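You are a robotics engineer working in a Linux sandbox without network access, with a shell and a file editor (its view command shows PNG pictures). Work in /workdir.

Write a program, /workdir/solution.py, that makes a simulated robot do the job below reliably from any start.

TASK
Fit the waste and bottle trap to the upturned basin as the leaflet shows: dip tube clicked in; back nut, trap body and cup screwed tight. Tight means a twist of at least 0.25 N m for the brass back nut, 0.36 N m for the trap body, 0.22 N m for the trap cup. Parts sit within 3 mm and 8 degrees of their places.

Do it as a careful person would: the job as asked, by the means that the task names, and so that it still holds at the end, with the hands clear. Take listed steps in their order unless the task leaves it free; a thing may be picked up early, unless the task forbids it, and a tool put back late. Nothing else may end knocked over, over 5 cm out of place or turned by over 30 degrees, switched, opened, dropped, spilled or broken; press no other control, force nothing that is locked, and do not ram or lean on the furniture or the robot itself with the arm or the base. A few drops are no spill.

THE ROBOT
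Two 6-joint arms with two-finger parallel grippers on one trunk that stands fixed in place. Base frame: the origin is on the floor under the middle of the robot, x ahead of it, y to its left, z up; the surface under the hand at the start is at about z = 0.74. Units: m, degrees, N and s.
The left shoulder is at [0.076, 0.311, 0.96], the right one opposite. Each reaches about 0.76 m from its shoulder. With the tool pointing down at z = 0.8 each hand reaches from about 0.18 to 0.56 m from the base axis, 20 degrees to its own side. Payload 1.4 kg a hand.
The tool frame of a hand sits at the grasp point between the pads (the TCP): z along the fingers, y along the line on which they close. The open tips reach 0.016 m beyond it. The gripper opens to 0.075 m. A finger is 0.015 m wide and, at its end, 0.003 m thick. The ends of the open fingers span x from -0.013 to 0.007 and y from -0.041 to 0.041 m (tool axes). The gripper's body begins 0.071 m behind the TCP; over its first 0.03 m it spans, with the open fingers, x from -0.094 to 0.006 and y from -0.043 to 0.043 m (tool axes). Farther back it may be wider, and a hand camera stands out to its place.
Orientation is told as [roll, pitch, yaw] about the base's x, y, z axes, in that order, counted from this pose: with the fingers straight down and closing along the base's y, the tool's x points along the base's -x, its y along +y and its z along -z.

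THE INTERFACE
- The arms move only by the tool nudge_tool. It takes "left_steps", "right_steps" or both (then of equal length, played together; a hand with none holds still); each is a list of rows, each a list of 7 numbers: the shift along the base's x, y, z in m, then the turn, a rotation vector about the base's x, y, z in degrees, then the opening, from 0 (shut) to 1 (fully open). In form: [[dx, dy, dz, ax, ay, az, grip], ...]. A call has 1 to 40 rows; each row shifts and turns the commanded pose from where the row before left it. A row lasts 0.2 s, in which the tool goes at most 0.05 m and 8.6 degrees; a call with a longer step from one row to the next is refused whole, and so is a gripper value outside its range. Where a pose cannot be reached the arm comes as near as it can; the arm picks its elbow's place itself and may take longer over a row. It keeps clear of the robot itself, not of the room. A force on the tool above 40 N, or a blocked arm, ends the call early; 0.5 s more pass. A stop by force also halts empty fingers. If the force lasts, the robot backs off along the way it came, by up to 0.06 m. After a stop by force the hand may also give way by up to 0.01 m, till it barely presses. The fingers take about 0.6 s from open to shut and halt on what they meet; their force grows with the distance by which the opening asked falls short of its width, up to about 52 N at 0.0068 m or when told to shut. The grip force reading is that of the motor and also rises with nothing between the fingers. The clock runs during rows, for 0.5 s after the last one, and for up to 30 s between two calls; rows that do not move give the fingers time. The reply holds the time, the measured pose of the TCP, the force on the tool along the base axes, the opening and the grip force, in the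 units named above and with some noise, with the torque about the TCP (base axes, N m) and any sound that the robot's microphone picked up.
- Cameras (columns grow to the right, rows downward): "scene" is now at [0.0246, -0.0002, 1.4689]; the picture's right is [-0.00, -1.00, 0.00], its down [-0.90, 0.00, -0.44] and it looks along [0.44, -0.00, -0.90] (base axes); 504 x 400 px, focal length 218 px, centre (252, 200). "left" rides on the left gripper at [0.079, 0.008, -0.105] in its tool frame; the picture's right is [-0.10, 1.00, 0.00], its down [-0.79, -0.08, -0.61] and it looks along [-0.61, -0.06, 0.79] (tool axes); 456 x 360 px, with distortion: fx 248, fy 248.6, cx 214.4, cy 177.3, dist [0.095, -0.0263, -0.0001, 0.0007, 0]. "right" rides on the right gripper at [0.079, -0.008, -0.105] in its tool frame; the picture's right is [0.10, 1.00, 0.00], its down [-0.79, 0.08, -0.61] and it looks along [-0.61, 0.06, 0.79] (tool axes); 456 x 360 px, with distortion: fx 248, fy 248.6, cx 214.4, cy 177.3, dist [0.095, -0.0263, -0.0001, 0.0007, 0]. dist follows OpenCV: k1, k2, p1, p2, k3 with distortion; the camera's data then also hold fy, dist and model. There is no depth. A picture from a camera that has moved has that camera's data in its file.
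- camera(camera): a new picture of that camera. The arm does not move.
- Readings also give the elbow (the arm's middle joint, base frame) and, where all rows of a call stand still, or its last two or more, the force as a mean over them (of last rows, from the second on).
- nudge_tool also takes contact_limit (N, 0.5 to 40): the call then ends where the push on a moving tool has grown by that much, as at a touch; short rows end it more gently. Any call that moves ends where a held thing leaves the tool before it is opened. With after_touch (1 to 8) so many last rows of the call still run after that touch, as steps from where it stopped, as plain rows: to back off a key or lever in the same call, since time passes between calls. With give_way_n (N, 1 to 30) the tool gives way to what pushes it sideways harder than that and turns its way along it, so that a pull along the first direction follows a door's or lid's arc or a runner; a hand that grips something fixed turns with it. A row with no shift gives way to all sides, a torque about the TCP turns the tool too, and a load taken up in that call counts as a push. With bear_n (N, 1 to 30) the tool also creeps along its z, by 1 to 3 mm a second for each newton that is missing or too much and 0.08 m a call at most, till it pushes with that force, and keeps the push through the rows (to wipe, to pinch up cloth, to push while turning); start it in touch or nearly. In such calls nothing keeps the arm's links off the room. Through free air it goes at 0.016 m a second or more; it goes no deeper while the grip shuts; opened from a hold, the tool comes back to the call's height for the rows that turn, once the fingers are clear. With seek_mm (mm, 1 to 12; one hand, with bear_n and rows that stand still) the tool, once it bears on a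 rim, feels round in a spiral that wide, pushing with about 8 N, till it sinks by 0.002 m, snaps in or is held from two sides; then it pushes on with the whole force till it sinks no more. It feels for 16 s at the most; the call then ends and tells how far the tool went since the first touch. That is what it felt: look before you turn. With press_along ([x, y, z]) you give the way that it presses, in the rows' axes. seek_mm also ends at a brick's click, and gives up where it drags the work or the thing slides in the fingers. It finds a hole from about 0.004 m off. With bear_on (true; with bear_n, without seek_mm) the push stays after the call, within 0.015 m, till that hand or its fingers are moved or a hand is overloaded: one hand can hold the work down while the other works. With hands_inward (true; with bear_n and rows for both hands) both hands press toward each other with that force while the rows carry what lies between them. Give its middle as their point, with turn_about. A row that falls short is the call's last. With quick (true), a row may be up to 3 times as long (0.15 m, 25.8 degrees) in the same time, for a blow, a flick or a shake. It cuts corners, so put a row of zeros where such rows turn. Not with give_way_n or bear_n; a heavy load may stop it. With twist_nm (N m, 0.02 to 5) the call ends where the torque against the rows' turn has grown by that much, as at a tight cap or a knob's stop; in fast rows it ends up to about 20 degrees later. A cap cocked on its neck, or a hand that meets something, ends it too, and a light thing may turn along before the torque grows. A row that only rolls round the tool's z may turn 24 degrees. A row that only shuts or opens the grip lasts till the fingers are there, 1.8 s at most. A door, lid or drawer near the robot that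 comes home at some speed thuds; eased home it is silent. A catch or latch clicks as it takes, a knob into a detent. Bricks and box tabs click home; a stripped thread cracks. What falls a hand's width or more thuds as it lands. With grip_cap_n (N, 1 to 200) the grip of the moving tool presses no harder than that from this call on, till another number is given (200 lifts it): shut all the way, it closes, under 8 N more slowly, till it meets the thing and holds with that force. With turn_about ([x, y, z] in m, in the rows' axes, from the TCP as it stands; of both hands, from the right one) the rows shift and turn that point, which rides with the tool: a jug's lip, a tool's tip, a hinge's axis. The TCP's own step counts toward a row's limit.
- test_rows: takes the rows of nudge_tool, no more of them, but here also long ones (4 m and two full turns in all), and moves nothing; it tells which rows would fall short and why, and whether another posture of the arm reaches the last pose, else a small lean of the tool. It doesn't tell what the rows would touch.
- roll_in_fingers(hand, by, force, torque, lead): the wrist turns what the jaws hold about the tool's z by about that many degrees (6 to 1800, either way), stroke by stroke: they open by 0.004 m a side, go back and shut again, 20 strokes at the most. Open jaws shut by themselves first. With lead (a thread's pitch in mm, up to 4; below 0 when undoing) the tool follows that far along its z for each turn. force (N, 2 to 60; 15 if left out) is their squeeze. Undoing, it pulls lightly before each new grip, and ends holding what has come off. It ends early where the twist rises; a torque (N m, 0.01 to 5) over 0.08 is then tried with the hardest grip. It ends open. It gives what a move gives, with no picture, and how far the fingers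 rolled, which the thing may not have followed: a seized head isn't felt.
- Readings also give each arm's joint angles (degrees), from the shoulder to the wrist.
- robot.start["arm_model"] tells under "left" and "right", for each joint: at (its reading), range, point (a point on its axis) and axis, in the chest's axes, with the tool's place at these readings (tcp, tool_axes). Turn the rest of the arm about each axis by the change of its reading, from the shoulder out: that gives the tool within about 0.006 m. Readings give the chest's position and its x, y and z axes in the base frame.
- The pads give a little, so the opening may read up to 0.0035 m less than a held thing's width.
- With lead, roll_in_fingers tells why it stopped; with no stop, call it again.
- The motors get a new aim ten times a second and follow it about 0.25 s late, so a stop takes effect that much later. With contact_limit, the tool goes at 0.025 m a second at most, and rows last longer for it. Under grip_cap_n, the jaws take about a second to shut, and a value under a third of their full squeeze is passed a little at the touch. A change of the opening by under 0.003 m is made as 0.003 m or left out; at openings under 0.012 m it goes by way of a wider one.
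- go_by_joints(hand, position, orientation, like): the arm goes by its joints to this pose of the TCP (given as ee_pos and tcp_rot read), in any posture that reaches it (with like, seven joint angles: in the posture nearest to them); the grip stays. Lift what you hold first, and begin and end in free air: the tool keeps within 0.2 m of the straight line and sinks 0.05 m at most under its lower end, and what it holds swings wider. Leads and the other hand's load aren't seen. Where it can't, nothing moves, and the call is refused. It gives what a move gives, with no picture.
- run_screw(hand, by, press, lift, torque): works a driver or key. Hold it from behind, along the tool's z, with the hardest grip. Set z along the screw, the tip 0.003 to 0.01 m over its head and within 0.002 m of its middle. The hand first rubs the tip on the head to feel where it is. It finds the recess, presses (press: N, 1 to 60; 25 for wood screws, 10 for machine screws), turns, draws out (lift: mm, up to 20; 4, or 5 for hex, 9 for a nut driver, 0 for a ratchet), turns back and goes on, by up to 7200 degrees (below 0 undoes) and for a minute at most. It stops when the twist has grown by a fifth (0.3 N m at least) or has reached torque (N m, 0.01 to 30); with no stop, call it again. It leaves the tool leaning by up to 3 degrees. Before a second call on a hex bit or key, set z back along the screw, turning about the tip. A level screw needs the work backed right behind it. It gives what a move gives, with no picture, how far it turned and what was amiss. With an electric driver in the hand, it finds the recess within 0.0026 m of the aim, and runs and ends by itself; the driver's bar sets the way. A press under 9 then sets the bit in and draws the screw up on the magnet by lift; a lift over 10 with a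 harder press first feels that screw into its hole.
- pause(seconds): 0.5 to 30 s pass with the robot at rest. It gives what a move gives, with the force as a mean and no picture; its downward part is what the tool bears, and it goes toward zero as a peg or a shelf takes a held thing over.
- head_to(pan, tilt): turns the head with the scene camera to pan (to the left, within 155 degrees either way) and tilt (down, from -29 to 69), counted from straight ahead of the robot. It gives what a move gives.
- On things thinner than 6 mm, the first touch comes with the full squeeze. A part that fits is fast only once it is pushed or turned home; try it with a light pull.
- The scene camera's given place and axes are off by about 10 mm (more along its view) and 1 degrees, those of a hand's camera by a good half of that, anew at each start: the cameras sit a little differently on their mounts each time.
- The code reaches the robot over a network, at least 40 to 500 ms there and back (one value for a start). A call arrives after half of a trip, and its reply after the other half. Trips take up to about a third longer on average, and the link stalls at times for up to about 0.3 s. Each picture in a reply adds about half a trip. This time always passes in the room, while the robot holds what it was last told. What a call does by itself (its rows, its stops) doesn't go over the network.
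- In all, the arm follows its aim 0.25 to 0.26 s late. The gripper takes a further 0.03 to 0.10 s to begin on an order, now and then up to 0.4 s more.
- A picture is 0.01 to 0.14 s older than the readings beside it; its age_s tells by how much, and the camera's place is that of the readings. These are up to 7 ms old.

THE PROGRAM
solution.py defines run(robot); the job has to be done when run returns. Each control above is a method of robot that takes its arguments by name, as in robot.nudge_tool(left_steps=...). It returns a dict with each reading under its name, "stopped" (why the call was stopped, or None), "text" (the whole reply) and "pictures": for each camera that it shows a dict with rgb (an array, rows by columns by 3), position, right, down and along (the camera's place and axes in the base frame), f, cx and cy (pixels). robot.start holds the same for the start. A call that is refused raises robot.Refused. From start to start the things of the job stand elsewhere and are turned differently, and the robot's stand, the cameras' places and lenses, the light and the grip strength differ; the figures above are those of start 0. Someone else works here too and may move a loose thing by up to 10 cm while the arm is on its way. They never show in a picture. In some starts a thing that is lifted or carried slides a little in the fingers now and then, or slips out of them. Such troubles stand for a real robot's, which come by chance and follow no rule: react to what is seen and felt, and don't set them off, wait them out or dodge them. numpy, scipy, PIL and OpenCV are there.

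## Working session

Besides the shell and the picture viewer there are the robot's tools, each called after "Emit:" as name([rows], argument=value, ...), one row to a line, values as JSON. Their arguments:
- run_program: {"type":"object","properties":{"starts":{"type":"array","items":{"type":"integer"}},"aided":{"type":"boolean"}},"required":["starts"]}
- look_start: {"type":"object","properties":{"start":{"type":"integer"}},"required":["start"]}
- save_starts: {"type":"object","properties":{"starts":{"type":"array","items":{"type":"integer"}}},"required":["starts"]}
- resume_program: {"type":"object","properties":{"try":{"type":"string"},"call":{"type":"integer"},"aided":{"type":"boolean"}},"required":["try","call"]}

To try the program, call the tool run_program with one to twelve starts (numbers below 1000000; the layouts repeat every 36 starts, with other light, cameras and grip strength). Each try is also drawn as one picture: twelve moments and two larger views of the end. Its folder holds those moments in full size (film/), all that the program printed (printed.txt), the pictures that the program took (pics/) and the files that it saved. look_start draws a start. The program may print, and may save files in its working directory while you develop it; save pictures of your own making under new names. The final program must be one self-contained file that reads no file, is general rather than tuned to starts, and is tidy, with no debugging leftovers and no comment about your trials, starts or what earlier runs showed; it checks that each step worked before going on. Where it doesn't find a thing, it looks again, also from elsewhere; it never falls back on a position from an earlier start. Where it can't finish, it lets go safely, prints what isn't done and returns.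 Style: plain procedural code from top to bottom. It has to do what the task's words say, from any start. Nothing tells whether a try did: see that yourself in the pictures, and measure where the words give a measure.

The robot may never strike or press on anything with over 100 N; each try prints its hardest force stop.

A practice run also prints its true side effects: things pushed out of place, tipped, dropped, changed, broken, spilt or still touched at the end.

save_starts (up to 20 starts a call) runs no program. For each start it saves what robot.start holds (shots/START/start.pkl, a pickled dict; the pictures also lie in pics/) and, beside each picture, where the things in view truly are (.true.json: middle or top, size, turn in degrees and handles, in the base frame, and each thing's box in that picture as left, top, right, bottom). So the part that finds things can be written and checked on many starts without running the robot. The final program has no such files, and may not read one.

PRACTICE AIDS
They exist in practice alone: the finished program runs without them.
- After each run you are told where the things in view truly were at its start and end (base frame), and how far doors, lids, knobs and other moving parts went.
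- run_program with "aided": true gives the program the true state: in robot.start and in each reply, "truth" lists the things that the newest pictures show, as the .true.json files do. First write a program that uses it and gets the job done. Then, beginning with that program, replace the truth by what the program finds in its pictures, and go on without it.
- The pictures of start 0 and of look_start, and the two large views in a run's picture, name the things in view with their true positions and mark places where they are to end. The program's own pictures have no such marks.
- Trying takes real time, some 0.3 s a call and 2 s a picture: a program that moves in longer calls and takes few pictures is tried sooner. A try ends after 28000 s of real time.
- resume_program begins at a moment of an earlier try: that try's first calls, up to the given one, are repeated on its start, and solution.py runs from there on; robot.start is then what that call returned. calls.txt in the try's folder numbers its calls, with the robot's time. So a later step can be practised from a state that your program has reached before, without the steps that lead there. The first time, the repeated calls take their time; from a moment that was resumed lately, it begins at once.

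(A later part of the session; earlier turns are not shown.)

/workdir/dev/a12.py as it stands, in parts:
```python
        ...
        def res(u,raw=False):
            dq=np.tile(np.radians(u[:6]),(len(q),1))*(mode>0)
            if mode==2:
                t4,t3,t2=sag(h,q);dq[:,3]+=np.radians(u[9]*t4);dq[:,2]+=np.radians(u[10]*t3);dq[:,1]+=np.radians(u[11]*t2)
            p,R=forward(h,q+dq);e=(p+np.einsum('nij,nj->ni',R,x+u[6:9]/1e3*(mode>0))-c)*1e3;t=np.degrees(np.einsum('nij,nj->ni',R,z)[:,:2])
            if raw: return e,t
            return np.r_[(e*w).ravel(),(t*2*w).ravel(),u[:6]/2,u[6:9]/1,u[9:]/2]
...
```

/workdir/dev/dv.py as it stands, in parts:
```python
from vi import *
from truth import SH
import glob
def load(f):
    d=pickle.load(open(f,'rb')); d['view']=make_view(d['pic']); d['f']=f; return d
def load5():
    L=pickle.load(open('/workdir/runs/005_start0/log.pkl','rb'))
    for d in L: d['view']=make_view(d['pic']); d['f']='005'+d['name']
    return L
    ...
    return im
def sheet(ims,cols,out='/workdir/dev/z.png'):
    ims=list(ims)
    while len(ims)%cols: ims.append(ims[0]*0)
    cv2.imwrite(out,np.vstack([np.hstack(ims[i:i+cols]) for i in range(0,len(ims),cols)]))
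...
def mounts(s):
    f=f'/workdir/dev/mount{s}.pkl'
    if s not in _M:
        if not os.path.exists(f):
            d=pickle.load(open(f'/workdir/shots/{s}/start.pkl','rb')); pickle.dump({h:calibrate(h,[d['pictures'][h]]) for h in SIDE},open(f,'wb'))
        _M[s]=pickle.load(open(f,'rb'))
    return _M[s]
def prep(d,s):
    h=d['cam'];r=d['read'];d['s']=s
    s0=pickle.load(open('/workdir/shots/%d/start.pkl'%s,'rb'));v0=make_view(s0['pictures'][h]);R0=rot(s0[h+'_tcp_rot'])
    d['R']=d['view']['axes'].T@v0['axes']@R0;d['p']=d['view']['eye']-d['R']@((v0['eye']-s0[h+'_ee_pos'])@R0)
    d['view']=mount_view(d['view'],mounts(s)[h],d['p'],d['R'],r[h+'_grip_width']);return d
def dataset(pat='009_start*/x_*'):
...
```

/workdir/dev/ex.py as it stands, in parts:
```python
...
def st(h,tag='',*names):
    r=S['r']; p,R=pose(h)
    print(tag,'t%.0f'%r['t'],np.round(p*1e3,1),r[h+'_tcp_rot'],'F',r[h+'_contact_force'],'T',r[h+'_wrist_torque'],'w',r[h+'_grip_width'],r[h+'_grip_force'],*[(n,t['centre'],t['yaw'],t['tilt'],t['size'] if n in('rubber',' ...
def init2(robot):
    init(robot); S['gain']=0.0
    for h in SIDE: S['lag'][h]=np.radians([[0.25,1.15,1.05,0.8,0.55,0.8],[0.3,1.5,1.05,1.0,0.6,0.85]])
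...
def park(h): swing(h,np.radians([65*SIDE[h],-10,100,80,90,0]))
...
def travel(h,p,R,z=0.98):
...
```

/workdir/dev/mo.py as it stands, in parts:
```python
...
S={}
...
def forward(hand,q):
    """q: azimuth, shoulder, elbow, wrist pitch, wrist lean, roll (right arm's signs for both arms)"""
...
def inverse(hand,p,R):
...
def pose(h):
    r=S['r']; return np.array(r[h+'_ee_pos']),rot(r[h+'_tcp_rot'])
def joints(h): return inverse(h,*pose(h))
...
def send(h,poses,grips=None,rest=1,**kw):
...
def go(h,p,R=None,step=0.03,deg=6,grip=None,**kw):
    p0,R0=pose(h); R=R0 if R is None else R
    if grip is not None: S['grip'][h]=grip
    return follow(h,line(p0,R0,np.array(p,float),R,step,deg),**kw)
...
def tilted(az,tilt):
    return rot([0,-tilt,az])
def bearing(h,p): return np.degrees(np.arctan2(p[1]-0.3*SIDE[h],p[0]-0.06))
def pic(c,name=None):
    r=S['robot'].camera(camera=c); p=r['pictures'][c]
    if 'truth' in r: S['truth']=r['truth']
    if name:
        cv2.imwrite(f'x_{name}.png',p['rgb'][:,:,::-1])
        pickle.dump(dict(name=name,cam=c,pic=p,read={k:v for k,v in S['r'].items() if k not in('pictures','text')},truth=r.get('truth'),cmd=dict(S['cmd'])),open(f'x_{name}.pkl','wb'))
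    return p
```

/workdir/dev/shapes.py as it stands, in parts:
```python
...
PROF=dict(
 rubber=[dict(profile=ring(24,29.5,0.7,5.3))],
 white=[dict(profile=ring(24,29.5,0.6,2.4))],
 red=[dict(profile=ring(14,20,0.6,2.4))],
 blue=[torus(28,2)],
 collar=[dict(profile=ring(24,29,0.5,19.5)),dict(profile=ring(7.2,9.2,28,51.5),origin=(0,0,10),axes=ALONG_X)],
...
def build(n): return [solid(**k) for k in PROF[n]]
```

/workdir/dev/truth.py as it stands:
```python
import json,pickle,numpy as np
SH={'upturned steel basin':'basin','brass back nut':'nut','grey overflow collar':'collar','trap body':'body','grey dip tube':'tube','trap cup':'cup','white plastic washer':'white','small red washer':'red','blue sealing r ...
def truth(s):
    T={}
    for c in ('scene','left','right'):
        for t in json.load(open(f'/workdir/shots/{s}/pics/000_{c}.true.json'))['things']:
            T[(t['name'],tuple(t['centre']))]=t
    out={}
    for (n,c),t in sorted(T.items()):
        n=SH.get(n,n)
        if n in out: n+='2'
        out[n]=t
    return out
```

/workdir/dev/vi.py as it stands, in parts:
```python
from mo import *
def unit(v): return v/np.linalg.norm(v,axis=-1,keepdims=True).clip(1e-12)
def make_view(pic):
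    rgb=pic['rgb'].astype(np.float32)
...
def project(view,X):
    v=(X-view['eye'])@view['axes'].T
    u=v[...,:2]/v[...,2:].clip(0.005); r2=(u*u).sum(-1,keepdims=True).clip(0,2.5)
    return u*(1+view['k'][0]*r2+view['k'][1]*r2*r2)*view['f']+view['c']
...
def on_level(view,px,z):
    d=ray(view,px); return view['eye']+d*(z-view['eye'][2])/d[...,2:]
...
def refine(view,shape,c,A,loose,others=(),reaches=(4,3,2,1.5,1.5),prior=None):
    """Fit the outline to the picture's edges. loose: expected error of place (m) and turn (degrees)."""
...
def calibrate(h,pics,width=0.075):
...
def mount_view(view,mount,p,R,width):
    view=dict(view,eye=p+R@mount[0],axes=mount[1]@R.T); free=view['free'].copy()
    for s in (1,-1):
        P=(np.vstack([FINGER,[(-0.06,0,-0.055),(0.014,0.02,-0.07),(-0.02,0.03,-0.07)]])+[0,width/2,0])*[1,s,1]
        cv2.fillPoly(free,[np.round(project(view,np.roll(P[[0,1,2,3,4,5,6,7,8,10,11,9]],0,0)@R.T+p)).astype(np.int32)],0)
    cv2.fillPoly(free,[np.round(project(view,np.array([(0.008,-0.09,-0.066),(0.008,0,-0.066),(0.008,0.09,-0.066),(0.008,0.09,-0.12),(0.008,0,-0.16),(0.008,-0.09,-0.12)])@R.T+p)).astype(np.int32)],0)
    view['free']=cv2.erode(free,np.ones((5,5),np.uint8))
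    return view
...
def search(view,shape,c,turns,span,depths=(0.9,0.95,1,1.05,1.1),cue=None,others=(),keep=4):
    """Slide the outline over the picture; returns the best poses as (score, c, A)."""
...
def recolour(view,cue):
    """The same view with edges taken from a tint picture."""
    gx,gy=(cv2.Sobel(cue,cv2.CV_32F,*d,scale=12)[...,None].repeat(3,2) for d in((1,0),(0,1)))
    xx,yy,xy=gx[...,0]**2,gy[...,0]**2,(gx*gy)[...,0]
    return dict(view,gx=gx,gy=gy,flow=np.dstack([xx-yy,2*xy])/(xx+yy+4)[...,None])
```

```bash
cd /workdir; cat > solution.py <<'E'
import sys; sys.path.insert(0,'/workdir/dev')
from ex import *
def run(robot):
    init2(robot); park('right'); h='left'
    c=np.array([0.42,0.04,0.92]); az=bearing(h,c); R=tilted(az,25)
    travel(h,c,R)
    for d in ([0.02,0,0],[0,0,0.02],[0,0,-0.02],[0,0.02,0]):
        go(h,pose(h)[0]+d,R,rest=0); p0=pose(h)[0]; out=[]
        for k in (0.5,0.5,2,8):
            S['r']=robot.pause(seconds=k); out.append(((pose(h)[0]-p0)*1e3).round(1))
        print(d,*out)
    v=pic(h); print(v['position'],v['right'],pose(h)[0]+pose(h)[1]@[0.079,0.008,-0.105])
    rng=np.random.default_rng(0)
    lag=S['lag'][h]; mid=(lag[0]-lag[1])/2; half=(lag[0]+lag[1])/2
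    for mode in (0,1,2):
      for size in (0.001,0.002,0.004):
        E=[]
        go(h,c,R); send(h,[forward(h,joints(h)+mid)])
        for k in range(10):
            d=rng.normal(size=3)*[1,1,0]; d*=size/np.linalg.norm(d)
            p0,R0=pose(h); q0=joints(h); q1=inverse(h,p0+d,R0); dq=q1-q0; cmd=inverse(h,*S['cmd'][h])
            if mode==0: qs=[q1+mid+np.sign(dq)*half]*3
            if mode==1: qs=[q1+mid+np.sign(dq)*half]*4+[q1+mid]
            if mode==2: qs=[q1+mid+np.sign(dq)*half*a for a in (1.5,1.5,-1.3,-1.3,1.2,1.2,-1.1,-1.1,1,1,0)]
            send(h,[forward(h,q) for q in qs])
            E.append(np.r_[(pose(h)[0]-p0-d)*1e3,np.degrees(joints(h)-q1)*np.sign(dq)])
        E=np.array(E); print(mode,size,'rms',np.sqrt((E[:,:3]**2).mean(0)).round(1),'over',E[:,3:].mean(0).round(2),'sd',E[:,3:].std(0).round(2))
E
```

```text
(no output)
```

Emit:
run_program(starts=[9], aided=true)

```text
start 9: the program ran to its end; ended at 283 s after 132 calls; force stops 0; side effects: none; picture: runs/012_start9/film.png
truly, at the start (base frame, m): upturned steel basin middle [0.43, 0.09, 0.806], turned -90.0 degrees; thick rubber washer middle [0.361, 0.51, 0.757], turned -112.0 degrees; grey overflow collar middle [0.231, -0.063, 0.75], turned -73.0 degrees; thick rubber washer middle [0.294, 0.343, 0.757], turned -112.0 degrees; white plastic washer middle [0.328, 0.427, 0.755], turned -112.0 degrees; small red washer middle [0.394, 0.346, 0.755], turned -112.0 degrees; blue sealing ring middle [0.432, 0.439, 0.756], turned -112.0 degrees; brass back nut middle [0.305, -0.263, 0.745], turned -67.0 degrees; trap body middle [0.441, -0.166, 0.766], turned -44.0 degrees; grey dip tube middle [0.583, -0.237, 0.756], turned 93.0 degrees; trap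 cup middle [0.639, -0.027, 0.764], turned 130.0 degrees; washer board middle [0.37, 0.41, 0.747], turned -112.0 degrees
truly, at the end (base frame, m): upturned steel basin middle [0.43, 0.09, 0.806], turned -90.0 degrees; grey overflow collar middle [0.231, -0.063, 0.75], turned -73.0 degrees; thick rubber washer middle [0.294, 0.343, 0.757], turned -112.0 degrees; white plastic washer middle [0.328, 0.427, 0.755], turned -112.0 degrees; small red washer middle [0.394, 0.346, 0.755], turned -112.0 degrees; brass back nut middle [0.305, -0.263, 0.745], turned -67.0 degrees; trap body middle [0.441, -0.166, 0.766], turned -44.0 degrees; grey dip tube middle [0.583, -0.237, 0.756], turned 93.0 degrees; trap cup middle [0.639, -0.027, 0.764], turned 130.0 degrees; blue taped plastic pipe middle [0.368, -0.515, 0.792], turned -90.0 degrees; red taped copper pipe middle [0.368, -0.565, 0.792], turned -90.0 degrees; grey blanking plug middle [0.368, -0.615, 0.769], turned -90.0 degrees; long copper pipe middle [0.432, -0.515, 0.804], turned -90.0 degrees; long plastic pipe middle [0.432, -0.565, 0.804], turned -90.0 degrees; washer board middle [0.37, 0.41, 0.747], turned -112.0 degrees; pipe stand middle [0.4, -0.59, 0.753], turned -90.0 degrees
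```

```bash
cd /workdir; cat runs/012_start9/log.txt
```

```text
[0.02, 0, 0] [1.4 0.  0.8] [1.6 0.  0.8] [1.9 0.  0.9] [2.5 0.  1.3]
[0, 0, 0.02] [-3.3  1.8 -0.2] [-3.2  1.7  0. ] [-3.   1.9  0.6] [-2.6  1.5  2.2]
[0, 0, -0.02] [ 1.3 -0.6  0. ] [ 1.3 -0.5 -0.1] [ 1.3 -0.5 -0.4] [ 1.  -0.5 -1.3]
[0, 0.02, 0] [ 4.1 -2.2  6.4] [ 4.1 -2.1  6.4] [ 4.  -2.   6.4] [ 3.7 -1.4  6.5]
[0.3385 0.1454 0.9703] [0.6513 0.7573 0.0475] [0.3381 0.1442 0.9701]
0 0.001 rms [0.8 0.8 1.7] over [ 0.   -0.05  0.13  0.09 -0.   -0.01] sd [0.08 0.07 0.28 0.16 0.08 0.06]
0 0.002 rms [0.8 0.8 1.4] over [-0.01 -0.09  0.01  0.01  0.01 -0.  ] sd [0.11 0.18 0.26 0.1  0.08 0.08]
0 0.004 rms [1.5 1.2 2.5] over [-0.07 -0.14  0.17 -0.07 -0.02  0.04] sd [0.13 0.14 0.2  0.09 0.08 0.15]
1 0.001 rms [1.  0.7 1.7] over [-0.06 -0.11  0.12  0.01 -0.04 -0.04] sd [0.06 0.08 0.2  0.11 0.05 0.05]
1 0.002 rms [0.9 0.9 1.8] over [-0.07 -0.14  0.05 -0.03 -0.05 -0.04] sd [0.1  0.15 0.17 0.15 0.07 0.13]
1 0.004 rms [1.2 1.6 3.3] over [-0.15 -0.31  0.11 -0.13 -0.11  0.01] sd [0.1  0.16 0.2  0.1  0.06 0.18]
2 0.001 rms [0.8 1.  2.4] over [-0.03  0.11 -0.04  0.06 -0.01 -0.03] sd [0.07 0.16 0.21 0.1  0.05 0.12]
2 0.002 rms [0.9 1.3 1.8] over [-0.08  0.04 -0.06 -0.01 -0.04 -0.02] sd [0.07 0.14 0.23 0.14 0.06 0.11]
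2 0.004 rms [1.3 1.  2.5] over [-0.12  0.1   0.11  0.01 -0.08 -0.01] sd [0.11 0.22 0.28 0.11 0.09 0.09]
```

```bash
cd /workdir
cat > dev/arm.py <<'E'
import numpy as np
import cv2
from scipy.optimize import least_squares
from scipy.spatial.transform import Rotation

UP = np.array([0.0, 0.0, 1.0])
TABLE = 0.74
SIDE = {'left': 1.0, 'right': -1.0}
OTHER = {'left': 'right', 'right': 'left'}
OPEN = 0.075
S = {}

# ---------------------------------------------------------------- arm model

DOWN_POSE = np.diag([-1.0, 1.0, -1.0])
UPPER, FORE, FORE_BEND, WRIST = 0.264, np.hypot(0.245, 0.06), np.arctan2(0.06, 0.245), 0.074
ROLL_TO_TCP = np.array([0.044, 0.0, 0.1663])
Q_LOW = np.radians([-148, -88, 24, -88, 2, -118])
Q_HIGH = np.radians([173, 118, 175, 88, 178, 118])
LAG_UP = np.radians([0.27, 1.25, 1.0, 0.8, 0.57, 0.8])
LAG_DOWN = np.radians([0.33, 1.55, 0.95, 1.0, 0.6, 0.85])
ERROR_SCALE = np.r_[np.radians([0.7, 2.5, 2.5, 3, 1.5, 2]), [0.001] * 3, np.radians([1.5, 1, 1])]


def unit(v):
    return v / np.linalg.norm(v, axis=-1, keepdims=True).clip(1e-12)


def turn(v):
    return Rotation.from_rotvec(v).as_matrix()


def turn_of(R):
    return Rotation.from_matrix(R).as_rotvec()


def yawed(degrees):
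    return turn(np.radians(np.asarray(degrees, float))[..., None] * UP)


def tilted(heading, tilt):
    """Tool axes with the closing line level and the fingers leaning toward the heading."""
    return yawed(heading) @ turn(np.radians(np.asarray(tilt, float))[..., None] * [0, -1, 0]) @ DOWN_POSE


def wrap(degrees):
    return (degrees + 180) % 360 - 180


def bearing(hand, p):
    return np.degrees(np.arctan2(p[1] - 0.3 * SIDE[hand], p[0] - 0.06))


def forward(hand, q):
    """Tool pose from the joints: swing, shoulder, elbow, wrist pitch, wrist lean, roll."""
    swing, shoulder, elbow, wrist, lean, roll = np.moveaxis(q, -1, 0)
    fore, pitch = shoulder + elbow - np.pi / 2 - FORE_BEND, shoulder + elbow + wrist - np.pi
    out = 0.02 + UPPER * np.sin(shoulder) + FORE * np.cos(fore) - WRIST * np.sin(pitch)
    z = 0.96 + UPPER * np.cos(shoulder) - FORE * np.sin(fore) - WRIST * np.cos(pitch)
    centre = np.stack([0.06 + out * np.cos(swing), 0.3 * SIDE[hand] + out * np.sin(swing), z], -1)
    R = Rotation.from_euler('ZYX', np.stack([swing, pitch, np.pi / 2 - lean], -1)).as_matrix()
    R = R @ turn(-roll[..., None] * UP) @ DOWN_POSE
    return centre + R @ ROLL_TO_TCP, R


def inverse(hand, p, R):
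    centre = p - R @ ROLL_TO_TCP - [0.06, 0.3 * SIDE[hand], 0.96]
    swing = np.arctan2(centre[..., 1], centre[..., 0])
    M = turn(-swing[..., None] * UP) @ R @ DOWN_POSE
    pitch = np.arctan2(M[..., 0, 2], M[..., 2, 2])
    pitch = np.where(pitch > 2, pitch - 2 * np.pi, pitch)
    out = np.hypot(centre[..., 0], centre[..., 1]) - 0.02 + WRIST * np.sin(pitch)
    z = centre[..., 2] + WRIST * np.cos(pitch)
    bend = np.arccos(np.clip((out ** 2 + z ** 2 - UPPER ** 2 - FORE ** 2) / (2 * UPPER * FORE), -1, 1))
    shoulder = np.arctan2(out, z) - np.arctan2(FORE * np.sin(bend), UPPER + FORE * np.cos(bend))
    elbow = bend + FORE_BEND
    lean = np.pi / 2 + np.arcsin(np.clip(M[..., 1, 2], -1, 1))
    roll = -np.arctan2(M[..., 1, 0], M[..., 1, 1])
    return np.stack([swing, shoulder, elbow, pitch + np.pi - shoulder - elbow, lean, roll], -1)


def margin(q):
    return np.degrees(np.minimum(q - Q_LOW, Q_HIGH - q).min(-1))


def joint_error(q, errors):
    """What the joints truly differ from their readings: zero offsets and sag under the arm's weight."""
    d = np.zeros_like(q) + errors[:6]
    d[..., 1] += errors[9] * np.sin(q[..., 1])
    d[..., 2] += errors[10] * np.sin(q[..., 1] + q[..., 2] - FORE_BEND)
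    d[..., 3] += errors[11] * np.sin(q[..., 1] + q[..., 2] + q[..., 3]) * np.sin(q[..., 4])
    return d


def true_pose(hand, q, errors=None):
    errors = S['errors'][hand] if errors is None else errors
    p, R = forward(hand, q + joint_error(q, errors))
    return p + R @ errors[6:9], R


def solve(hand, p, R):
    """Joint readings at which the tool truly has this pose."""
    errors = S['errors'][hand]
    q = inverse(hand, p - R @ errors[6:9], R)
    return q - joint_error(q - joint_error(q, errors), errors)


def read_pose(hand):
    R = Rotation.from_euler('xyz', S['reply'][hand + '_tcp_rot'], degrees=True).as_matrix() @ DOWN_POSE
    return np.array(S['reply'][hand + '_ee_pos'], float), R


def joints(hand):
    return inverse(hand, *read_pose(hand))


def pose(hand):
    return true_pose(hand, joints(hand))


def width(hand):
    return S['reply'][hand + '_grip_width']


# ---------------------------------------------------------------- moving

def send(hand, aims, rest=3, **options):
    """Play joint aims as rows of the tool. Returns False if the arm was stopped or fell short."""
    rows, (p0, R0) = [], forward(hand, S['aim'][hand])
    for aim in aims:
        p, R = forward(hand, aim)
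        step = np.r_[p - p0, np.degrees(turn_of(R @ R0.T))]
        n = int(max(np.linalg.norm(step[:3]) / 0.049, np.linalg.norm(step[3:]) / 8.5)) + 1
        rows += [[*(step / n).tolist(), S['grip'][hand]]] * n
        p0, R0 = p, R
        S['aim'][hand] = aim
    rows += [[0, 0, 0, 0, 0, 0, S['grip'][hand]]] * rest
    for first in range(0, len(rows), 40):
        reply = S['reply'] = S['robot'].nudge_tool(**{hand + '_steps': rows[first:first + 40]}, **options)
        note(reply)
        if reply['stopped'] or 'as far as the arm can' in reply['text']:
            S['aim'][hand] = joints(hand)
            return False
    return True


def follow(hand, qs, free=True, **options):
    """Go through joint postures, leading each joint by its friction lag."""
    last = joints(hand)
    lead, moved, aims = S['aim'][hand] - last, np.zeros(6, bool), []
    for q in qs:
        moves = abs(q - last) > np.radians(0.03)
        lead = np.where(moves, np.where(q > last, LAG_UP, -LAG_DOWN), lead)
        last, moved = np.where(moves, q, last), moved | moves
        aims.append(q + lead)
    done = send(hand, aims, **options)
    if done and free:
        miss = (joints(hand) - qs[-1]) * moved
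        S['aim'][hand] = S['aim'][hand] + miss - 0.5 * miss.clip(-0.006, 0.006)
    return done


def line(p0, R0, p1, R1, step=0.03):
    v = turn_of(R1 @ R0.T)
    n = int(max(np.linalg.norm(p1 - p0) / step, np.degrees(np.linalg.norm(v)) / 6)) + 1
    u = np.arange(1, n + 1)[:, None] / n
    return p0 + u * (p1 - p0), turn(u * v) @ R0


def go(hand, p, R, step=0.03, **options):
    return follow(hand, solve(hand, *line(*pose(hand), p, R, step)), **options)


def settle(hand, p, R, within=(0.0008, 0.0015), tries=5):
    for _ in range(tries):
        miss = pose(hand)[0] - p
        if np.hypot(*miss[:2]) < within[0] and abs(miss[2]) < within[1]:
            return
        go(hand, p, R)


def set_grip(hand, opening, rows=4, **options):
    S['grip'][hand] = float(np.clip(opening / OPEN, 0, 1))
    return send(hand, [], rest=rows, **options)


def swing_to(hand, q):
    q0 = joints(hand)
    n = int(np.degrees(abs(q - q0).max()) / 7) + 1
    return follow(hand, q0 + (q - q0) * np.arange(1, n + 1)[:, None] / n)


def park(hand):
    swing_to(hand, np.radians([65 * SIDE[hand], -10, 100, 80, 90, 0]))


# dev-only
def say(*a):
    with open('log.txt', 'a') as f:
        print(*a, file=f)
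STD = ('t:', 'left_', 'right_', 'chest', 'head pan', 'left joints', 'right joints')
def note(r):
    x = ' | '.join(l for l in r['text'].split('\n') if l and not l.startswith(STD))
    if x not in ('', 'done', 'ok'): say('   !! t%.0f' % r['t'], x[:300])
np.set_printoptions(precision=4, suppress=True, linewidth=170)
E
python - <<'E'
s=open('/workdir/dev/vi.py').read()
s=s.replace("from mo import *","from arm import *").replace("def unit(v): return v/np.linalg.norm(v,axis=-1,keepdims=True).clip(1e-12)\n","")
open('/workdir/dev/vi.py','w').write(s)
s=open('/workdir/dev/dv.py').read()
s=s.replace("from truth import SH","from truth import SH\nfrom mo import rot\nimport pickle")
open('/workdir/dev/dv.py','w').write(s)
E
cat > dev/see.py <<'E'
from shapes import *
SHAPE={n:build(n) for n in PROF}
LEVEL=dict(rubber=0.754,white=0.754,red=0.754,blue=0.754,collar=TABLE,nut=TABLE,cup=TABLE,waste=0.872)
def begin(robot):
    S.update(robot=robot,reply=robot.start,aim={},grip={},errors={},mount={},given={},sightings=[],places={},npic=0)
    for hand in SIDE:
        S['errors'][hand]=np.zeros(12); S['aim'][hand]=joints(hand); S['grip'][hand]=1.0
        picture=robot.start['pictures'][hand]; view=make_view(picture); p,R=read_pose(hand)
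        S['given'][hand]=((view['eye']-p)@R,view['axes']@R)
        S['mount'][hand]=calibrate(hand,[picture])
def look(hand,tag=''):
    reply=S['robot'].camera(camera=hand); view=make_view(reply['pictures'][hand])
    eye,axes=S['given'][hand]; R=view['axes'].T@axes
    view['q']=inverse(hand,view['eye']-R@eye,R); view['hand']=hand
    view['p'],view['R']=true_pose(hand,view['q'])
    view=mount_view(view,S['mount'][hand],view['p'],view['R'],width(hand))
    keep_picture(view,reply,tag)
    return view
def cue_of(view,name):
    if name=='waste': return None
    if name=='blue': return view['cool']-view['warm']
    return -view['warm'] if name in('rubber','white') else view['warm']
def locate(view,name,c,turns,span=0.025,loose=(0.02,8),others=(),depths=(0.9,0.95,1,1.05,1.1)):
    cue=cue_of(view,name); shape=SHAPE[name]
    if name in('red','blue'): view=recolour(view,cue)
    fits=[dict(refine(view,shape,c1,A1,loose,others),score=score) for score,c1,A1 in search(view,shape,c,turns,span,depths,cue,others)]
    fit=max(fits,key=lambda f:f['fit']+0.5*f['score'])
    show_fit(view,name,fit)
    return fit
def record(view,key,level,fit,trust=1.0):
    """Keep a sighting of an upright thing at a known height, and learn the arms' errors from all of them."""
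    S['sightings'].append((view['hand'],view['q'],(fit['c']-view['p'])@view['R'],fit['A'][:,2]@view['R'],key,level,trust))
    S['places'].setdefault(key,np.r_[fit['c'][:2],level])
    keys=list(S['places']); groups=[]
    for hand in SIDE:
        rows=[s[1:] for s in S['sightings'] if s[0]==hand]
        groups.append([np.array(v) for v in zip(*[(q,x,z,keys.index(k),h,t) for q,x,z,k,h,t in rows])])
    def misfit(u):
        out=[u[:24]]
        for i,(hand,group) in enumerate(zip(SIDE,groups)):
            if group:
                q,x,z,index,levels,trusts=group; p,R=true_pose(hand,q,u[12*i:12*i+12]*ERROR_SCALE)
                off=(p+np.einsum('nij,nj->ni',R,x))*1000-np.c_[u[24:].reshape(-1,2)[index],levels*1000]
                out.append((np.c_[off,np.degrees(np.einsum('nij,nj->ni',R,z)[:,:2])*2]*trusts[:,None]).ravel())
        out=np.concatenate(out); out[24:]/=(1+(out[24:]/2.5)**2)**0.25
        return out
    u=np.concatenate([S['errors'][hand]/ERROR_SCALE for hand in SIDE]+[S['places'][k][:2]*1000 for k in keys])
    u=least_squares(misfit,u,max_nfev=8).x
    for i,hand in enumerate(SIDE): S['errors'][hand]=u[12*i:12*i+12]*ERROR_SCALE
    for i,k in enumerate(keys): S['places'][k]=np.r_[u[24+2*i:26+2*i]/1000,S['places'][k][2]]
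    return S['places'][key]
# dev-only
import pickle
from truth import SH
def keep_picture(view,reply,tag):
    S['npic']+=1; view['n']=S['npic']; view['tag']=tag
    if 'truth' in reply: S['truth']=reply['truth']
    pickle.dump(dict(pic=reply['pictures'][view['hand']],truth=reply.get('truth'),tag=tag,mount=S['mount'][view['hand']],width=width(view['hand']),**{k:view[k] for k in('p','R','q','hand')}),open('v%03d.pkl'%S['npic'],'wb'))
def show_fit(view,name,fit):
    X,px,n,res,w,I,J=fit['dbg']
    with open('fits.pkl','ab') as f: pickle.dump((view['n'],name,fit['c'],fit['A'],fit['fit'],px,w),f)
def T(name,near=None):
    c=[t for t in S['reply'].get('truth',S.get('truth',[])) if SH.get(t['name'])==name]
    if near is not None: c.sort(key=lambda t:np.linalg.norm(np.array(t['centre'])-near))
    return c[0] if c else None
def C(name,near=None): return np.array(T(name,near)['centre'])
def st(h,tag='',*names):
    r=S['reply']; p,R=pose(h)
    say(tag,'t%.0f'%r['t'],np.round(p*1e3,1),'F',r[h+'_contact_force'],'T',r[h+'_wrist_torque'],'w',r[h+'_grip_width'],r[h+'_grip_force'],*[(n,t['centre'],t['yaw'],t['tilt'],t['size'] if n in('rubber','blue') else '') for n in names for t in [T(n,p)] if t])
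E
cat > dev/show.py <<'E'
# show.py run cols scale half n1 n2 ... : pictures with fits (upright); half=0 -> whole picture
import sys,pickle,cv2,numpy as np,os,glob
run=sorted(glob.glob('/workdir/runs/'+sys.argv[1]+'*'))[-1];cols=int(sys.argv[2]);sc=float(sys.argv[3]);hw=int(sys.argv[4]);F=[]
if os.path.exists(run+'/fits.pkl'):
    with open(run+'/fits.pkl','rb') as f:
        while True:
            try:F.append(pickle.load(f))
            except EOFError:break
ims=[]
for a in sys.argv[5:]:
    raw=a.endswith('r');n=int(a.rstrip('r'));d=pickle.load(open(run+'/v%03d.pkl'%n,'rb'))
    im=cv2.resize(d['pic']['rgb'][:,:,::-1],None,fx=sc,fy=sc,interpolation=cv2.INTER_CUBIC);im=(255*(im/255.)**0.8).astype(np.uint8);mid=np.array([214,160.]);txt='%d %s'%(n,d['tag'])
    for k,name,c,A,fit,px,w in F:
        if k==n and len(px):
            mid=px.mean(0);txt+=' %s %.2f'%(name,fit)
            for p,u in zip(px,w):
                if abs(p).max()<2000 and not raw: cv2.circle(im,tuple(np.round(((p+0.5)*sc-0.5)*8).astype(int)),7 if sc>1.6 else 4,(0,255,0) if u>0.25 else (0,0,255),-1,cv2.LINE_AA,3)
    if hw:
        x=int(np.clip(mid[0],0,455)*sc);y=int(np.clip(mid[1],0,359)*sc);h=int(hw*sc);im=cv2.copyMakeBorder(im,h,h,h,h,0)[y:y+2*h,x:x+2*h]
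    if d['hand']!='scene': im=im[::-1,::-1].copy()
    cv2.putText(im,txt,(3,14),0,0.45,(0,255,255),1);ims.append(im)
ims=[cv2.resize(i,ims[0].shape[1::-1]) for i in ims]
while len(ims)%cols: ims.append(ims[0]*0)
cv2.imwrite('/workdir/dev/z.png',np.vstack([np.hstack(ims[i:i+cols]) for i in range(0,len(ims),cols)]))
E
cat > dev/e1.py <<'E'
from see import *
def least_tilt(h,p,lo=0,az=None,m=6):
    for t in range(lo,80,3):
        if margin(solve(h,p,tilted(bearing(h,p) if az is None else az,t)))>m: return t
def travel(h,p,R,z=0.98):
    p=np.array(p,float); p0,R0=pose(h); via=[]
    for a,Ra in((p0,R0),(p,R)):
        b=np.array([a[0],a[1],max(z,a[2])]); q=solve(h,b,Ra)
        for _ in range(30):
            if margin(q)>4: break
            s=np.array([0.06,0.3*SIDE[h],b[2]]); d=b-s; n=np.linalg.norm(d)
            b=b+d/n*(0.01 if n<0.3 else -0.01); q=solve(h,b,Ra)
        via.append((b,Ra,q))
    if np.linalg.norm(via[0][0]-p0)>0.005: go(h,*via[0][:2])
    swing_to(h,via[1][2]); go(h,p,R)
def sight(h,name,key,c,turns=(np.eye(3),),trust=1.0):
    v=look(h,name); f=locate(v,name,c,turns); c1=record(v,key,LEVEL[name],f,trust)
    say('  sight',v['n'],name,'%.2f'%f['fit'],((f['c']-c1)*1e3).round(1),np.degrees(f['A'][:2,2]).round(1),(c1*1e3).round(1))
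    return c1,f
def survey_waste(h,tilt):
    c=S['places'].get('waste',C('basin')+[0,0,0.066]); az=bearing(h,c)
    for k,(a,t) in enumerate(((30,tilt+5),(-30,tilt+5),(0,tilt))):
        (go if k else travel)(h,c+[0,0,0.03],tilted(az+a,t)); c,f=sight(h,'waste','waste',c,trust=0.5)
    return c
def pick(h,name,key,c,az,tilt,dz,force,turns=(np.eye(3),)):
    R=tilted(az,tilt); c=np.r_[c[:2],LEVEL[name]]
    travel(h,c+[0,0,0.07],R); c,f=sight(h,name,key,c,turns)
    go(h,c+[0,0,dz+0.022],R); c,f=sight(h,name,key,c,[f['A']])
    go(h,c+[0,0,dz],R,step=0.008); settle(h,c+[0,0,dz],R); st(h,'at',name)
    grab(h,force); st(h,'shut',name)
    p,R1=pose(h); held=((c-p)@R1,R1.T@f['A'])
    go(h,c+[0,0,0.06],R,step=0.01)
    return inhand(h,name,held)
def grab(h,force):
    for i in range(6):
        w=width(h); set_grip(h,0,5,grip_cap_n=force)
        if abs(w-width(h))<0.0005: break
def inhand(h,name,held,others=()):
    v=look(h,'held'); f=locate(v,name,v['p']+v['R']@held[0],[v['R']@held[1]],span=0.006,depths=(0.97,1,1.03),others=others)
    new=((f['c']-v['p'])@v['R'],v['R'].T@f['A'])
    say('  held',v['n'],'%.2f'%f['fit'],(new[0]*1e3).round(1),'moved',((new[0]-held[0])*1e3).round(1),np.degrees(turn_of(new[1]@held[1].T)).round(1))
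    return new
def tool_for(held,c,az):
    up=held[1][:,2]; tilt=np.degrees(np.arctan2(-up[0],-up[2])); R=tilted(az,tilt); R=turn(np.cross(R@up,UP))@R
    return c-R@held[0],R
E
cat > solution.py <<'E'
import sys; sys.path.insert(0,'/workdir/dev')
from e1 import *
def run(robot):
    begin(robot); rub=C('rubber',[0.35,0.2,0]); park('right'); h='left'
    w=survey_waste(h,15)
    held=pick(h,'rubber','r1',rub,bearing(h,rub),15,0.011,3); st(h,'up','rubber')
    w=S['places']['waste']; az=bearing(h,w)
    p,R=tool_for(held,w+[0,0,0.006],az); travel(h,p,R); settle(h,p,R); held=inhand(h,'rubber',held); st(h,'over','rubber','basin')
    for z in (-0.01,-0.025,-0.04,-0.052):
        p,R=tool_for(held,w+[0,0,z],az); go(h,p,R,step=0.004,free=False); st(h,z,'rubber'); inhand(h,'rubber',held)
    set_grip(h,OPEN); go(h,w+[0,0,0.03],R); look(h); st(h,'end','rubber','basin')
    say(np.degrees(S['errors'][h]).round(1))
E
```

```text
(no output)
```

Emit:
run_program(starts=[0], aided=true)

```text
start 0: the program ran to its end; ended at 74 s after 44 calls; force stops 0; side effects: none; picture: runs/013_start0/film.png
truly, at the start (base frame, m): upturned steel basin middle [0.422, 0.043, 0.806], turned -89.0 degrees; thick rubber washer middle [0.347, 0.449, 0.757], turned -87.0 degrees; grey overflow collar middle [0.349, -0.194, 0.75], turned 37.0 degrees; thick rubber washer middle [0.356, 0.269, 0.757], turned -87.0 degrees; white plastic washer middle [0.351, 0.359, 0.755], turned -87.0 degrees; small red washer middle [0.446, 0.313, 0.755], turned -87.0 degrees; blue sealing ring middle [0.441, 0.413, 0.756], turned -87.0 degrees; brass back nut middle [0.208, -0.005, 0.745], turned -32.0 degrees; trap body middle [0.466, -0.178, 0.766], turned -84.0 degrees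; grey dip tube middle [0.359, -0.393, 0.756], turned -20.0 degrees; trap cup middle [0.473, -0.427, 0.764], turned -47.0 degrees; washer board middle [0.397, 0.361, 0.747], turned -87.0 degrees
truly, at the end (base frame, m): upturned steel basin middle [0.422, 0.043, 0.806], turned -89.0 degrees; grey overflow collar middle [0.349, -0.194, 0.75], turned 37.0 degrees; thick rubber washer middle [0.361, 0.268, 0.757], turned -87.0 degrees; small red washer middle [0.45, 0.313, 0.755], turned -87.0 degrees; brass back nut middle [0.208, -0.005, 0.745], turned -32.0 degrees; trap body middle [0.466, -0.178, 0.766], turned -84.0 degrees; grey dip tube middle [0.359, -0.393, 0.756], turned -20.0 degrees; trap cup middle [0.473, -0.427, 0.764], turned -47.0 degrees; blue taped plastic pipe middle [0.368, -0.565, 0.792], turned -90.0 degrees; red taped copper pipe middle [0.368, -0.615, 0.792], turned -90.0 degrees; washer board middle [0.402, 0.361, 0.747], turned -87.0 degrees; long copper pipe middle [0.432, -0.565, 0.804], turned -90.0 degrees; trap leaflet middle [0.744, 0.229, 0.873], turned -93.0 degrees; grey blanking plug middle [0.368, -0.665, 0.769], turned -90.0 degrees; long plastic pipe middle [0.432, -0.615, 0.804], turned -90.0 degrees; pipe stand middle [0.4, -0.64, 0.753], turned -90.0 degrees
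```

```bash
cd /workdir; cat runs/013_start0/log.txt
```

```text
  sight 1 waste 0.49 [ 5.1 -5.4  6.7] [-1.2  1.6] [417.3  37.4 872. ]
  sight 2 waste 0.37 [ 4.4 -2.8  0.7] [-0.8  1.7] [416.3  41.3 872. ]
  sight 3 waste 0.42 [ 0.4 -3.9 -1. ] [-0.1  2.2] [414.8  43.4 872. ]
  sight 4 rubber 0.79 [-1.1  4.6 -1.5] [-0.9 -2.8] [345.8 269.6 754. ]
  sight 5 rubber 0.77 [ 1.5  3.7 -0.2] [-1.  -1.9] [343.1 265.8 754. ]
at t34 [341.5 267.6 767.1] F [-6.2, -3.1, 25.8] T [0.9, 0.24, 0.33] w 0.0746 0.0 ('rubber', [0.356, 0.269, 0.757], -87.0, 0, [0.059, 0.059, 0.006])
shut t42 [344.7 269.3 766.8] F [-6.0, -1.6, 25.1] T [0.76, 0.26, 0.35] w 0.07 6.1 ('rubber', [0.359, 0.269, 0.757], -87.0, 0, [0.059, 0.059, 0.006])
  held 6 0.16 [-0.2  0.7 15.8] moved [-4.7  4.6  3.8] [-1.4 -2.2 -0.3]
up t44 [361.9 257.5 804.7] F [1.6, -0.3, -3.5] T [0.08, -0.04, -0.01] w 0.0486 0.0 ('rubber', [0.361, 0.268, 0.757], -87.0, 0, [0.059, 0.059, 0.006])
  held 7 0.21 [ 3.9  8.7 21.4] moved [4.1 8.  5.6] [ 0.6  3.3 -1.1]
over t58 [408.9  40.7 895.8] F [0.5, 0.0, -2.4] T [-0.04, -0.06, -0.06] w 0.0 13.1 ('rubber', [0.361, 0.268, 0.757], -87.0, 0, [0.059, 0.059, 0.006]) ('basin', [0.422, 0.043, 0.806], -89.0, 0, '')
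-0.01 t60 [404.1  37.7 889.1] F [6.6, -3.5, 2.9] T [0.07, 0.1, -0.09] w 0.0 12.6 ('rubber', [0.361, 0.268, 0.757], -87.0, 0, [0.059, 0.059, 0.006])
  held 8 0.20 [ 3.  10.1 23.3] moved [-0.9  1.4  1.9] [ 0.8  1.1 -0.4]
-0.025 t63 [403.6  37.1 886.7] F [2.6, -0.1, 14.9] T [0.18, 0.24, 0.05] w 0.0 13.0 ('rubber', [0.361, 0.268, 0.757], -87.0, 0, [0.059, 0.059, 0.006])
  held 9 0.22 [ 0.6 10.1 27.6] moved [-3.3  1.4  6.2] [-1.6 -0.3  0.3]
-0.04 t66 [403.5  37.2 885.5] F [0.4, 1.9, 18.8] T [0.21, 0.34, -0.05] w 0.0 13.1 ('rubber', [0.361, 0.268, 0.757], -87.0, 0, [0.059, 0.059, 0.006])
  held 10 0.21 [ 3.6 10.7 23.4] moved [-0.3  2.   2. ] [-0.7  1.9 -0. ]
-0.052 t70 [403.2  37.1 884.8] F [-1.0, 2.6, 23.1] T [0.28, 0.36, -0.05] w 0.0 12.9 ('rubber', [0.361, 0.268, 0.757], -87.0, 0, [0.059, 0.059, 0.006])
  held 11 0.20 [ 3.8 10.6 24.6] moved [-0.2  1.8  3.2] [ 1.   0.7 -0.5]
end t74 [411.1  38.9 903.1] F [-6.3, 4.9, -2.2] T [-0.09, 0.0, 0.03] w 0.0745 0.0 ('rubber', [0.361, 0.268, 0.757], -87.0, 0, [0.059, 0.059, 0.006]) ('basin', [0.422, 0.043, 0.806], -89.0, 0, '')
[ 0.   0.6 -0.2  3.1  0.7 -1.  -0.  -0.  -0.   0.2  0.1  0.1]
```

```bash
cd /workdir; python dev/show.py 013 5 2 80 1 2 3 4 5; python - <<'E'
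import pickle;print(pickle.load(open('/workdir/runs/013_start0/v001.pkl','rb'))['mount'][::2], pickle.load(open('/workdir/dev/mount0.pkl','rb'))['left'][::2])
E
```

```text
(array([ 0.08742104,  0.00373602, -0.11290806]), np.float64(0.7410586934257682)) (array([ 0.08742104,  0.00373602, -0.11290806]), np.float64(0.7410586934257682))
```

View /workdir/dev/z.png

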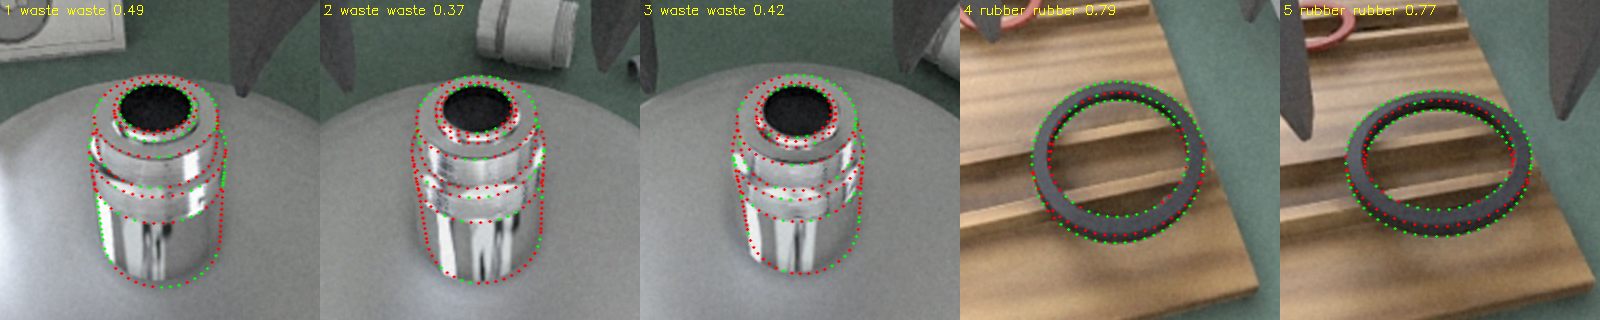

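```bash
cd /workdir; cat >> dev/e1.py <<'E'
def survey_rings(h):
    wh=C('white'); az=bearing(h,wh); wh[2]=0.754
    for k,(a,t,z) in enumerate(((0,10,0.08),(50,30,0.06),(-50,30,0.06),(0,40,0.05))):
        (go if k else travel)(h,wh+[0,0,z],tilted(az+a,t)); wh,f=sight(h,'white','white',wh)
def survey_waste(h,tilt,views=((30,5),(-30,5),(0,0))):
    c=S['places'].get('waste',C('basin')+[0,0,0.066]); az=bearing(h,c); out=[]
    for k,(a,t) in enumerate(views):
        (go if k else travel)(h,c+[0,0,0.03],tilted(az+a,tilt+t)); v=look(h,'waste'); f=locate(v,'waste',c,[np.eye(3)],loose=(0.02,0.3))
        c=on_level(v,project(v,f['c']),0.872); out.append(c); say('  waste',v['n'],'%.2f'%f['fit'],(f['c']*1e3).round(1),(c*1e3).round(1))
    S['waste']=np.mean(out,0); return S['waste']
E
cat > solution.py <<'E'
import sys; sys.path.insert(0,'/workdir/dev')
from e1 import *
def run(robot):
    begin(robot); rub=C('rubber',[0.35,0.2,0]); S['places']['waste']=C('basin')+[0,0,0.066]; park('right'); h='left'
    survey_rings(h); say(np.degrees(S['errors'][h]).round(1))
    w=survey_waste(h,15)
    held=pick(h,'rubber','r1',rub,3,15,0.015,3); st(h,'up','rubber')
    az=bearing(h,w)
    p,R=tool_for(held,w+[0,0,0.006],az); travel(h,p,R); settle(h,p,R); held=inhand(h,'rubber',held); st(h,'over','rubber','basin')
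    for z in (-0.01,-0.025,-0.04,-0.052):
        p,R=tool_for(held,w+[0,0,z],az); go(h,p,R,step=0.004,free=False); st(h,z,'rubber'); inhand(h,'rubber',held)
    set_grip(h,OPEN); go(h,w+[0,0,0.03],R); look(h); st(h,'end','rubber','basin')
    say(np.degrees(S['errors'][h]).round(1))
E
```

```text
(no output)
```

Emit:
run_program(starts=[0], aided=true)

```text
start 0: the program ran to its end; ended at 118 s after 50 calls; force stops 0; side effects: none; picture: runs/014_start0/film.png
truly, at the start (base frame, m): upturned steel basin middle [0.422, 0.043, 0.806], turned -89.0 degrees; thick rubber washer middle [0.347, 0.449, 0.757], turned -87.0 degrees; grey overflow collar middle [0.349, -0.194, 0.75], turned 37.0 degrees; thick rubber washer middle [0.356, 0.269, 0.757], turned -87.0 degrees; white plastic washer middle [0.351, 0.359, 0.755], turned -87.0 degrees; small red washer middle [0.446, 0.313, 0.755], turned -87.0 degrees; blue sealing ring middle [0.441, 0.413, 0.756], turned -87.0 degrees; brass back nut middle [0.208, -0.005, 0.745], turned -32.0 degrees; trap body middle [0.466, -0.178, 0.766], turned -84.0 degrees; grey dip tube middle [0.359, -0.393, 0.756], turned -20.0 degrees; trap cup middle [0.473, -0.427, 0.764], turned -47.0 degrees; washer board middle [0.397, 0.361, 0.747], turned -87.0 degrees
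truly, at the end (base frame, m): upturned steel basin middle [0.422, 0.043, 0.806], turned -89.0 degrees; thick rubber washer middle [0.348, 0.45, 0.757], turned -87.0 degrees; grey overflow collar middle [0.349, -0.194, 0.75], turned 37.0 degrees; thick rubber washer middle [0.359, 0.268, 0.757], turned -87.0 degrees; white plastic washer middle [0.351, 0.36, 0.755], turned -87.0 degrees; small red washer middle [0.446, 0.314, 0.755], turned -87.0 degrees; blue sealing ring middle [0.441, 0.414, 0.756], turned -87.0 degrees; brass back nut middle [0.208, -0.005, 0.745], turned -32.0 degrees; trap body middle [0.466, -0.178, 0.766], turned -84.0 degrees; grey dip tube middle [0.359, -0.393, 0.756], turned -20.0 degrees; trap cup middle [0.473, -0.427, 0.764], turned -47.0 degrees; trap leaflet middle [0.744, 0.229, 0.873], turned -93.0 degrees; washer board middle [0.398, 0.362, 0.747], turned -87.0 degrees; blue taped plastic pipe middle [0.368, -0.565, 0.792], turned -90.0 degrees; red taped copper pipe middle [0.368, -0.615, 0.792], turned -90.0 degrees; long copper pipe middle [0.432, -0.565, 0.804], turned -90.0 degrees
```

```bash
cd /workdir; cat runs/014_start0/log.txt; python dev/show.py 014 4 1 0 10 11 13 16
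```

```text
  sight 1 white 0.81 [21.5 12.4  1.4] [-3.5 -2.8] [334.7 354.9 754. ]
  sight 2 white 0.75 [3.4 1.  0.9] [ 0.6 -0.6] [330.  351.7 754. ]
  sight 3 white 0.77 [-0.5 -1.8  0.8] [-0.7  0.5] [331.3 352.4 754. ]
  sight 4 white 0.66 [ 1.  -0.3  1.2] [ 0.2 -0.3] [329.7 351.6 754. ]
[-0.  -0.7  1.5  3.4  1.7 -2.   0.  -0.   0.  -0.8  0.1 -0.1]
   !! t29 left hand out of reach, approached as far as the arm can: row 25 (row 25: the arm would meet the other arm; short by 0.036 m and 3.0 degrees)
   !! t60 left hand out of reach, approached as far as the arm can: row 1 (row 1: the arm would meet the other arm; short by 0.032 m and 1.0 degrees)
  waste 5 0.00 [-24233392.3 -34866804.7    556841.5] [534.5 291.9 872. ]
   !! t64 left hand out of reach, approached as far as the arm can: row 17 (row 17: joint 6 at its end (1 is at the shoulder); short by 0.01 m and 2.0 degrees)
  waste 6 0.00 [531.3 293.4 882.5] [532.1 296.9 872. ]
   !! t65 left hand out of reach, approached as far as the arm can: row 1 (row 1: joint 6 at its end (1 is at the shoulder); short by 0.022 m and 1.0 degrees)
  waste 7 0.00 [530.9 299.4 883.4] [530.8 303.6 872. ]
  sight 8 rubber 0.77 [-0.5 -0.3  0.2] [0.3 0.3] [333.8 262.  754. ]
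  sight 9 rubber 0.76 [-1.1 -0.1  0.7] [0.1 0.1] [334.2 261.9 754. ]
at t80 [333.8 262.4 769.4] F [-0.2, -0.8, 5.7] T [0.03, 0.1, 0.1] w 0.075 0.1 ('rubber', [0.356, 0.269, 0.757], -87.0, 0, [0.059, 0.059, 0.006])
shut t88 [334.  263.2 769.5] F [0.3, -0.2, 5.5] T [0.07, 0.09, 0.06] w 0.0597 2.2 ('rubber', [0.356, 0.269, 0.757], -87.0, 0, [0.059, 0.059, 0.006])
  held 10 0.20 [ 1.  -8.4 16.7] moved [-2.9 -6.9  1.7] [0.  1.1 0.9]
up t90 [338.4 262.1 819.5] F [-0.2, 0.1, -3.0] T [0.09, -0.06, -0.03] w 0.0342 0.0 ('rubber', [0.359, 0.268, 0.757], -87.0, 0, [0.059, 0.059, 0.006])
  held 11 0.23 [-0.3 -6.7 24.5] moved [-1.3  1.7  7.8] [-0.4  2.  -0.2]
over t105 [529.5 306.  892.6] F [3.4, 0.1, 1.5] T [-0.07, 0.06, -0.06] w 0.0 26.0 ('rubber', [0.359, 0.268, 0.757], -87.0, 0, [0.059, 0.059, 0.006]) ('basin', [0.422, 0.043, 0.806], -89.0, 0, '')
-0.01 t107 [525.9 304.9 887.2] F [9.1, 0.6, 1.1] T [0.06, 0.1, 0.09] w 0.0 25.7 ('rubber', [0.359, 0.268, 0.757], -87.0, 0, [0.059, 0.059, 0.006])
  held 12 0.23 [ 1.7 -4.6 20.3] moved [ 2.   2.1 -4.1] [ 2.3  0.9 -0.9]
-0.025 t109 [525.7 302.6 875.4] F [0.4, -0.1, 2.9] T [-0.02, 0.07, -0.08] w 0.0 25.7 ('rubber', [0.359, 0.268, 0.757], -87.0, 0, [0.059, 0.059, 0.006])
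  held 13 0.23 [-1.6 -5.6 19.3] moved [-1.3  1.1 -5.2] [ 1.3 -1.3 -0.6]
-0.04 t112 [525.6 304.6 861.7] F [-0.3, -0.3, 1.9] T [0.0, 0.05, 0.03] w 0.0 26.7 ('rubber', [0.359, 0.268, 0.757], -87.0, 0, [0.059, 0.059, 0.006])
  held 14 0.15 [ 0.6 -4.3 10.6] moved [  0.9   2.5 -13.9] [-1.5  2.5  0. ]
-0.052 t114 [525.8 303.  847.8] F [-0.9, 0.8, 2.6] T [0.0, 0.03, -0.08] w 0.0 25.5 ('rubber', [0.359, 0.268, 0.757], -87.0, 0, [0.059, 0.059, 0.006])
  held 15 0.08 [  2.2 -10.4  31.3] moved [ 2.5 -3.6  6.8] [ 0.5 -0.2  0.4]
end t118 [535.2 298.5 909.9] F [-8.9, 1.0, -1.8] T [-0.04, -0.07, -0.09] w 0.075 0.0 ('rubber', [0.359, 0.268, 0.757], -87.0, 0, [0.059, 0.059, 0.006]) ('basin', [0.422, 0.043, 0.806], -89.0, 0, '')
[-0.  -0.5  1.3  3.3  1.6 -2.   0.  -0.   0.  -0.8  0.1 -0. ]
```

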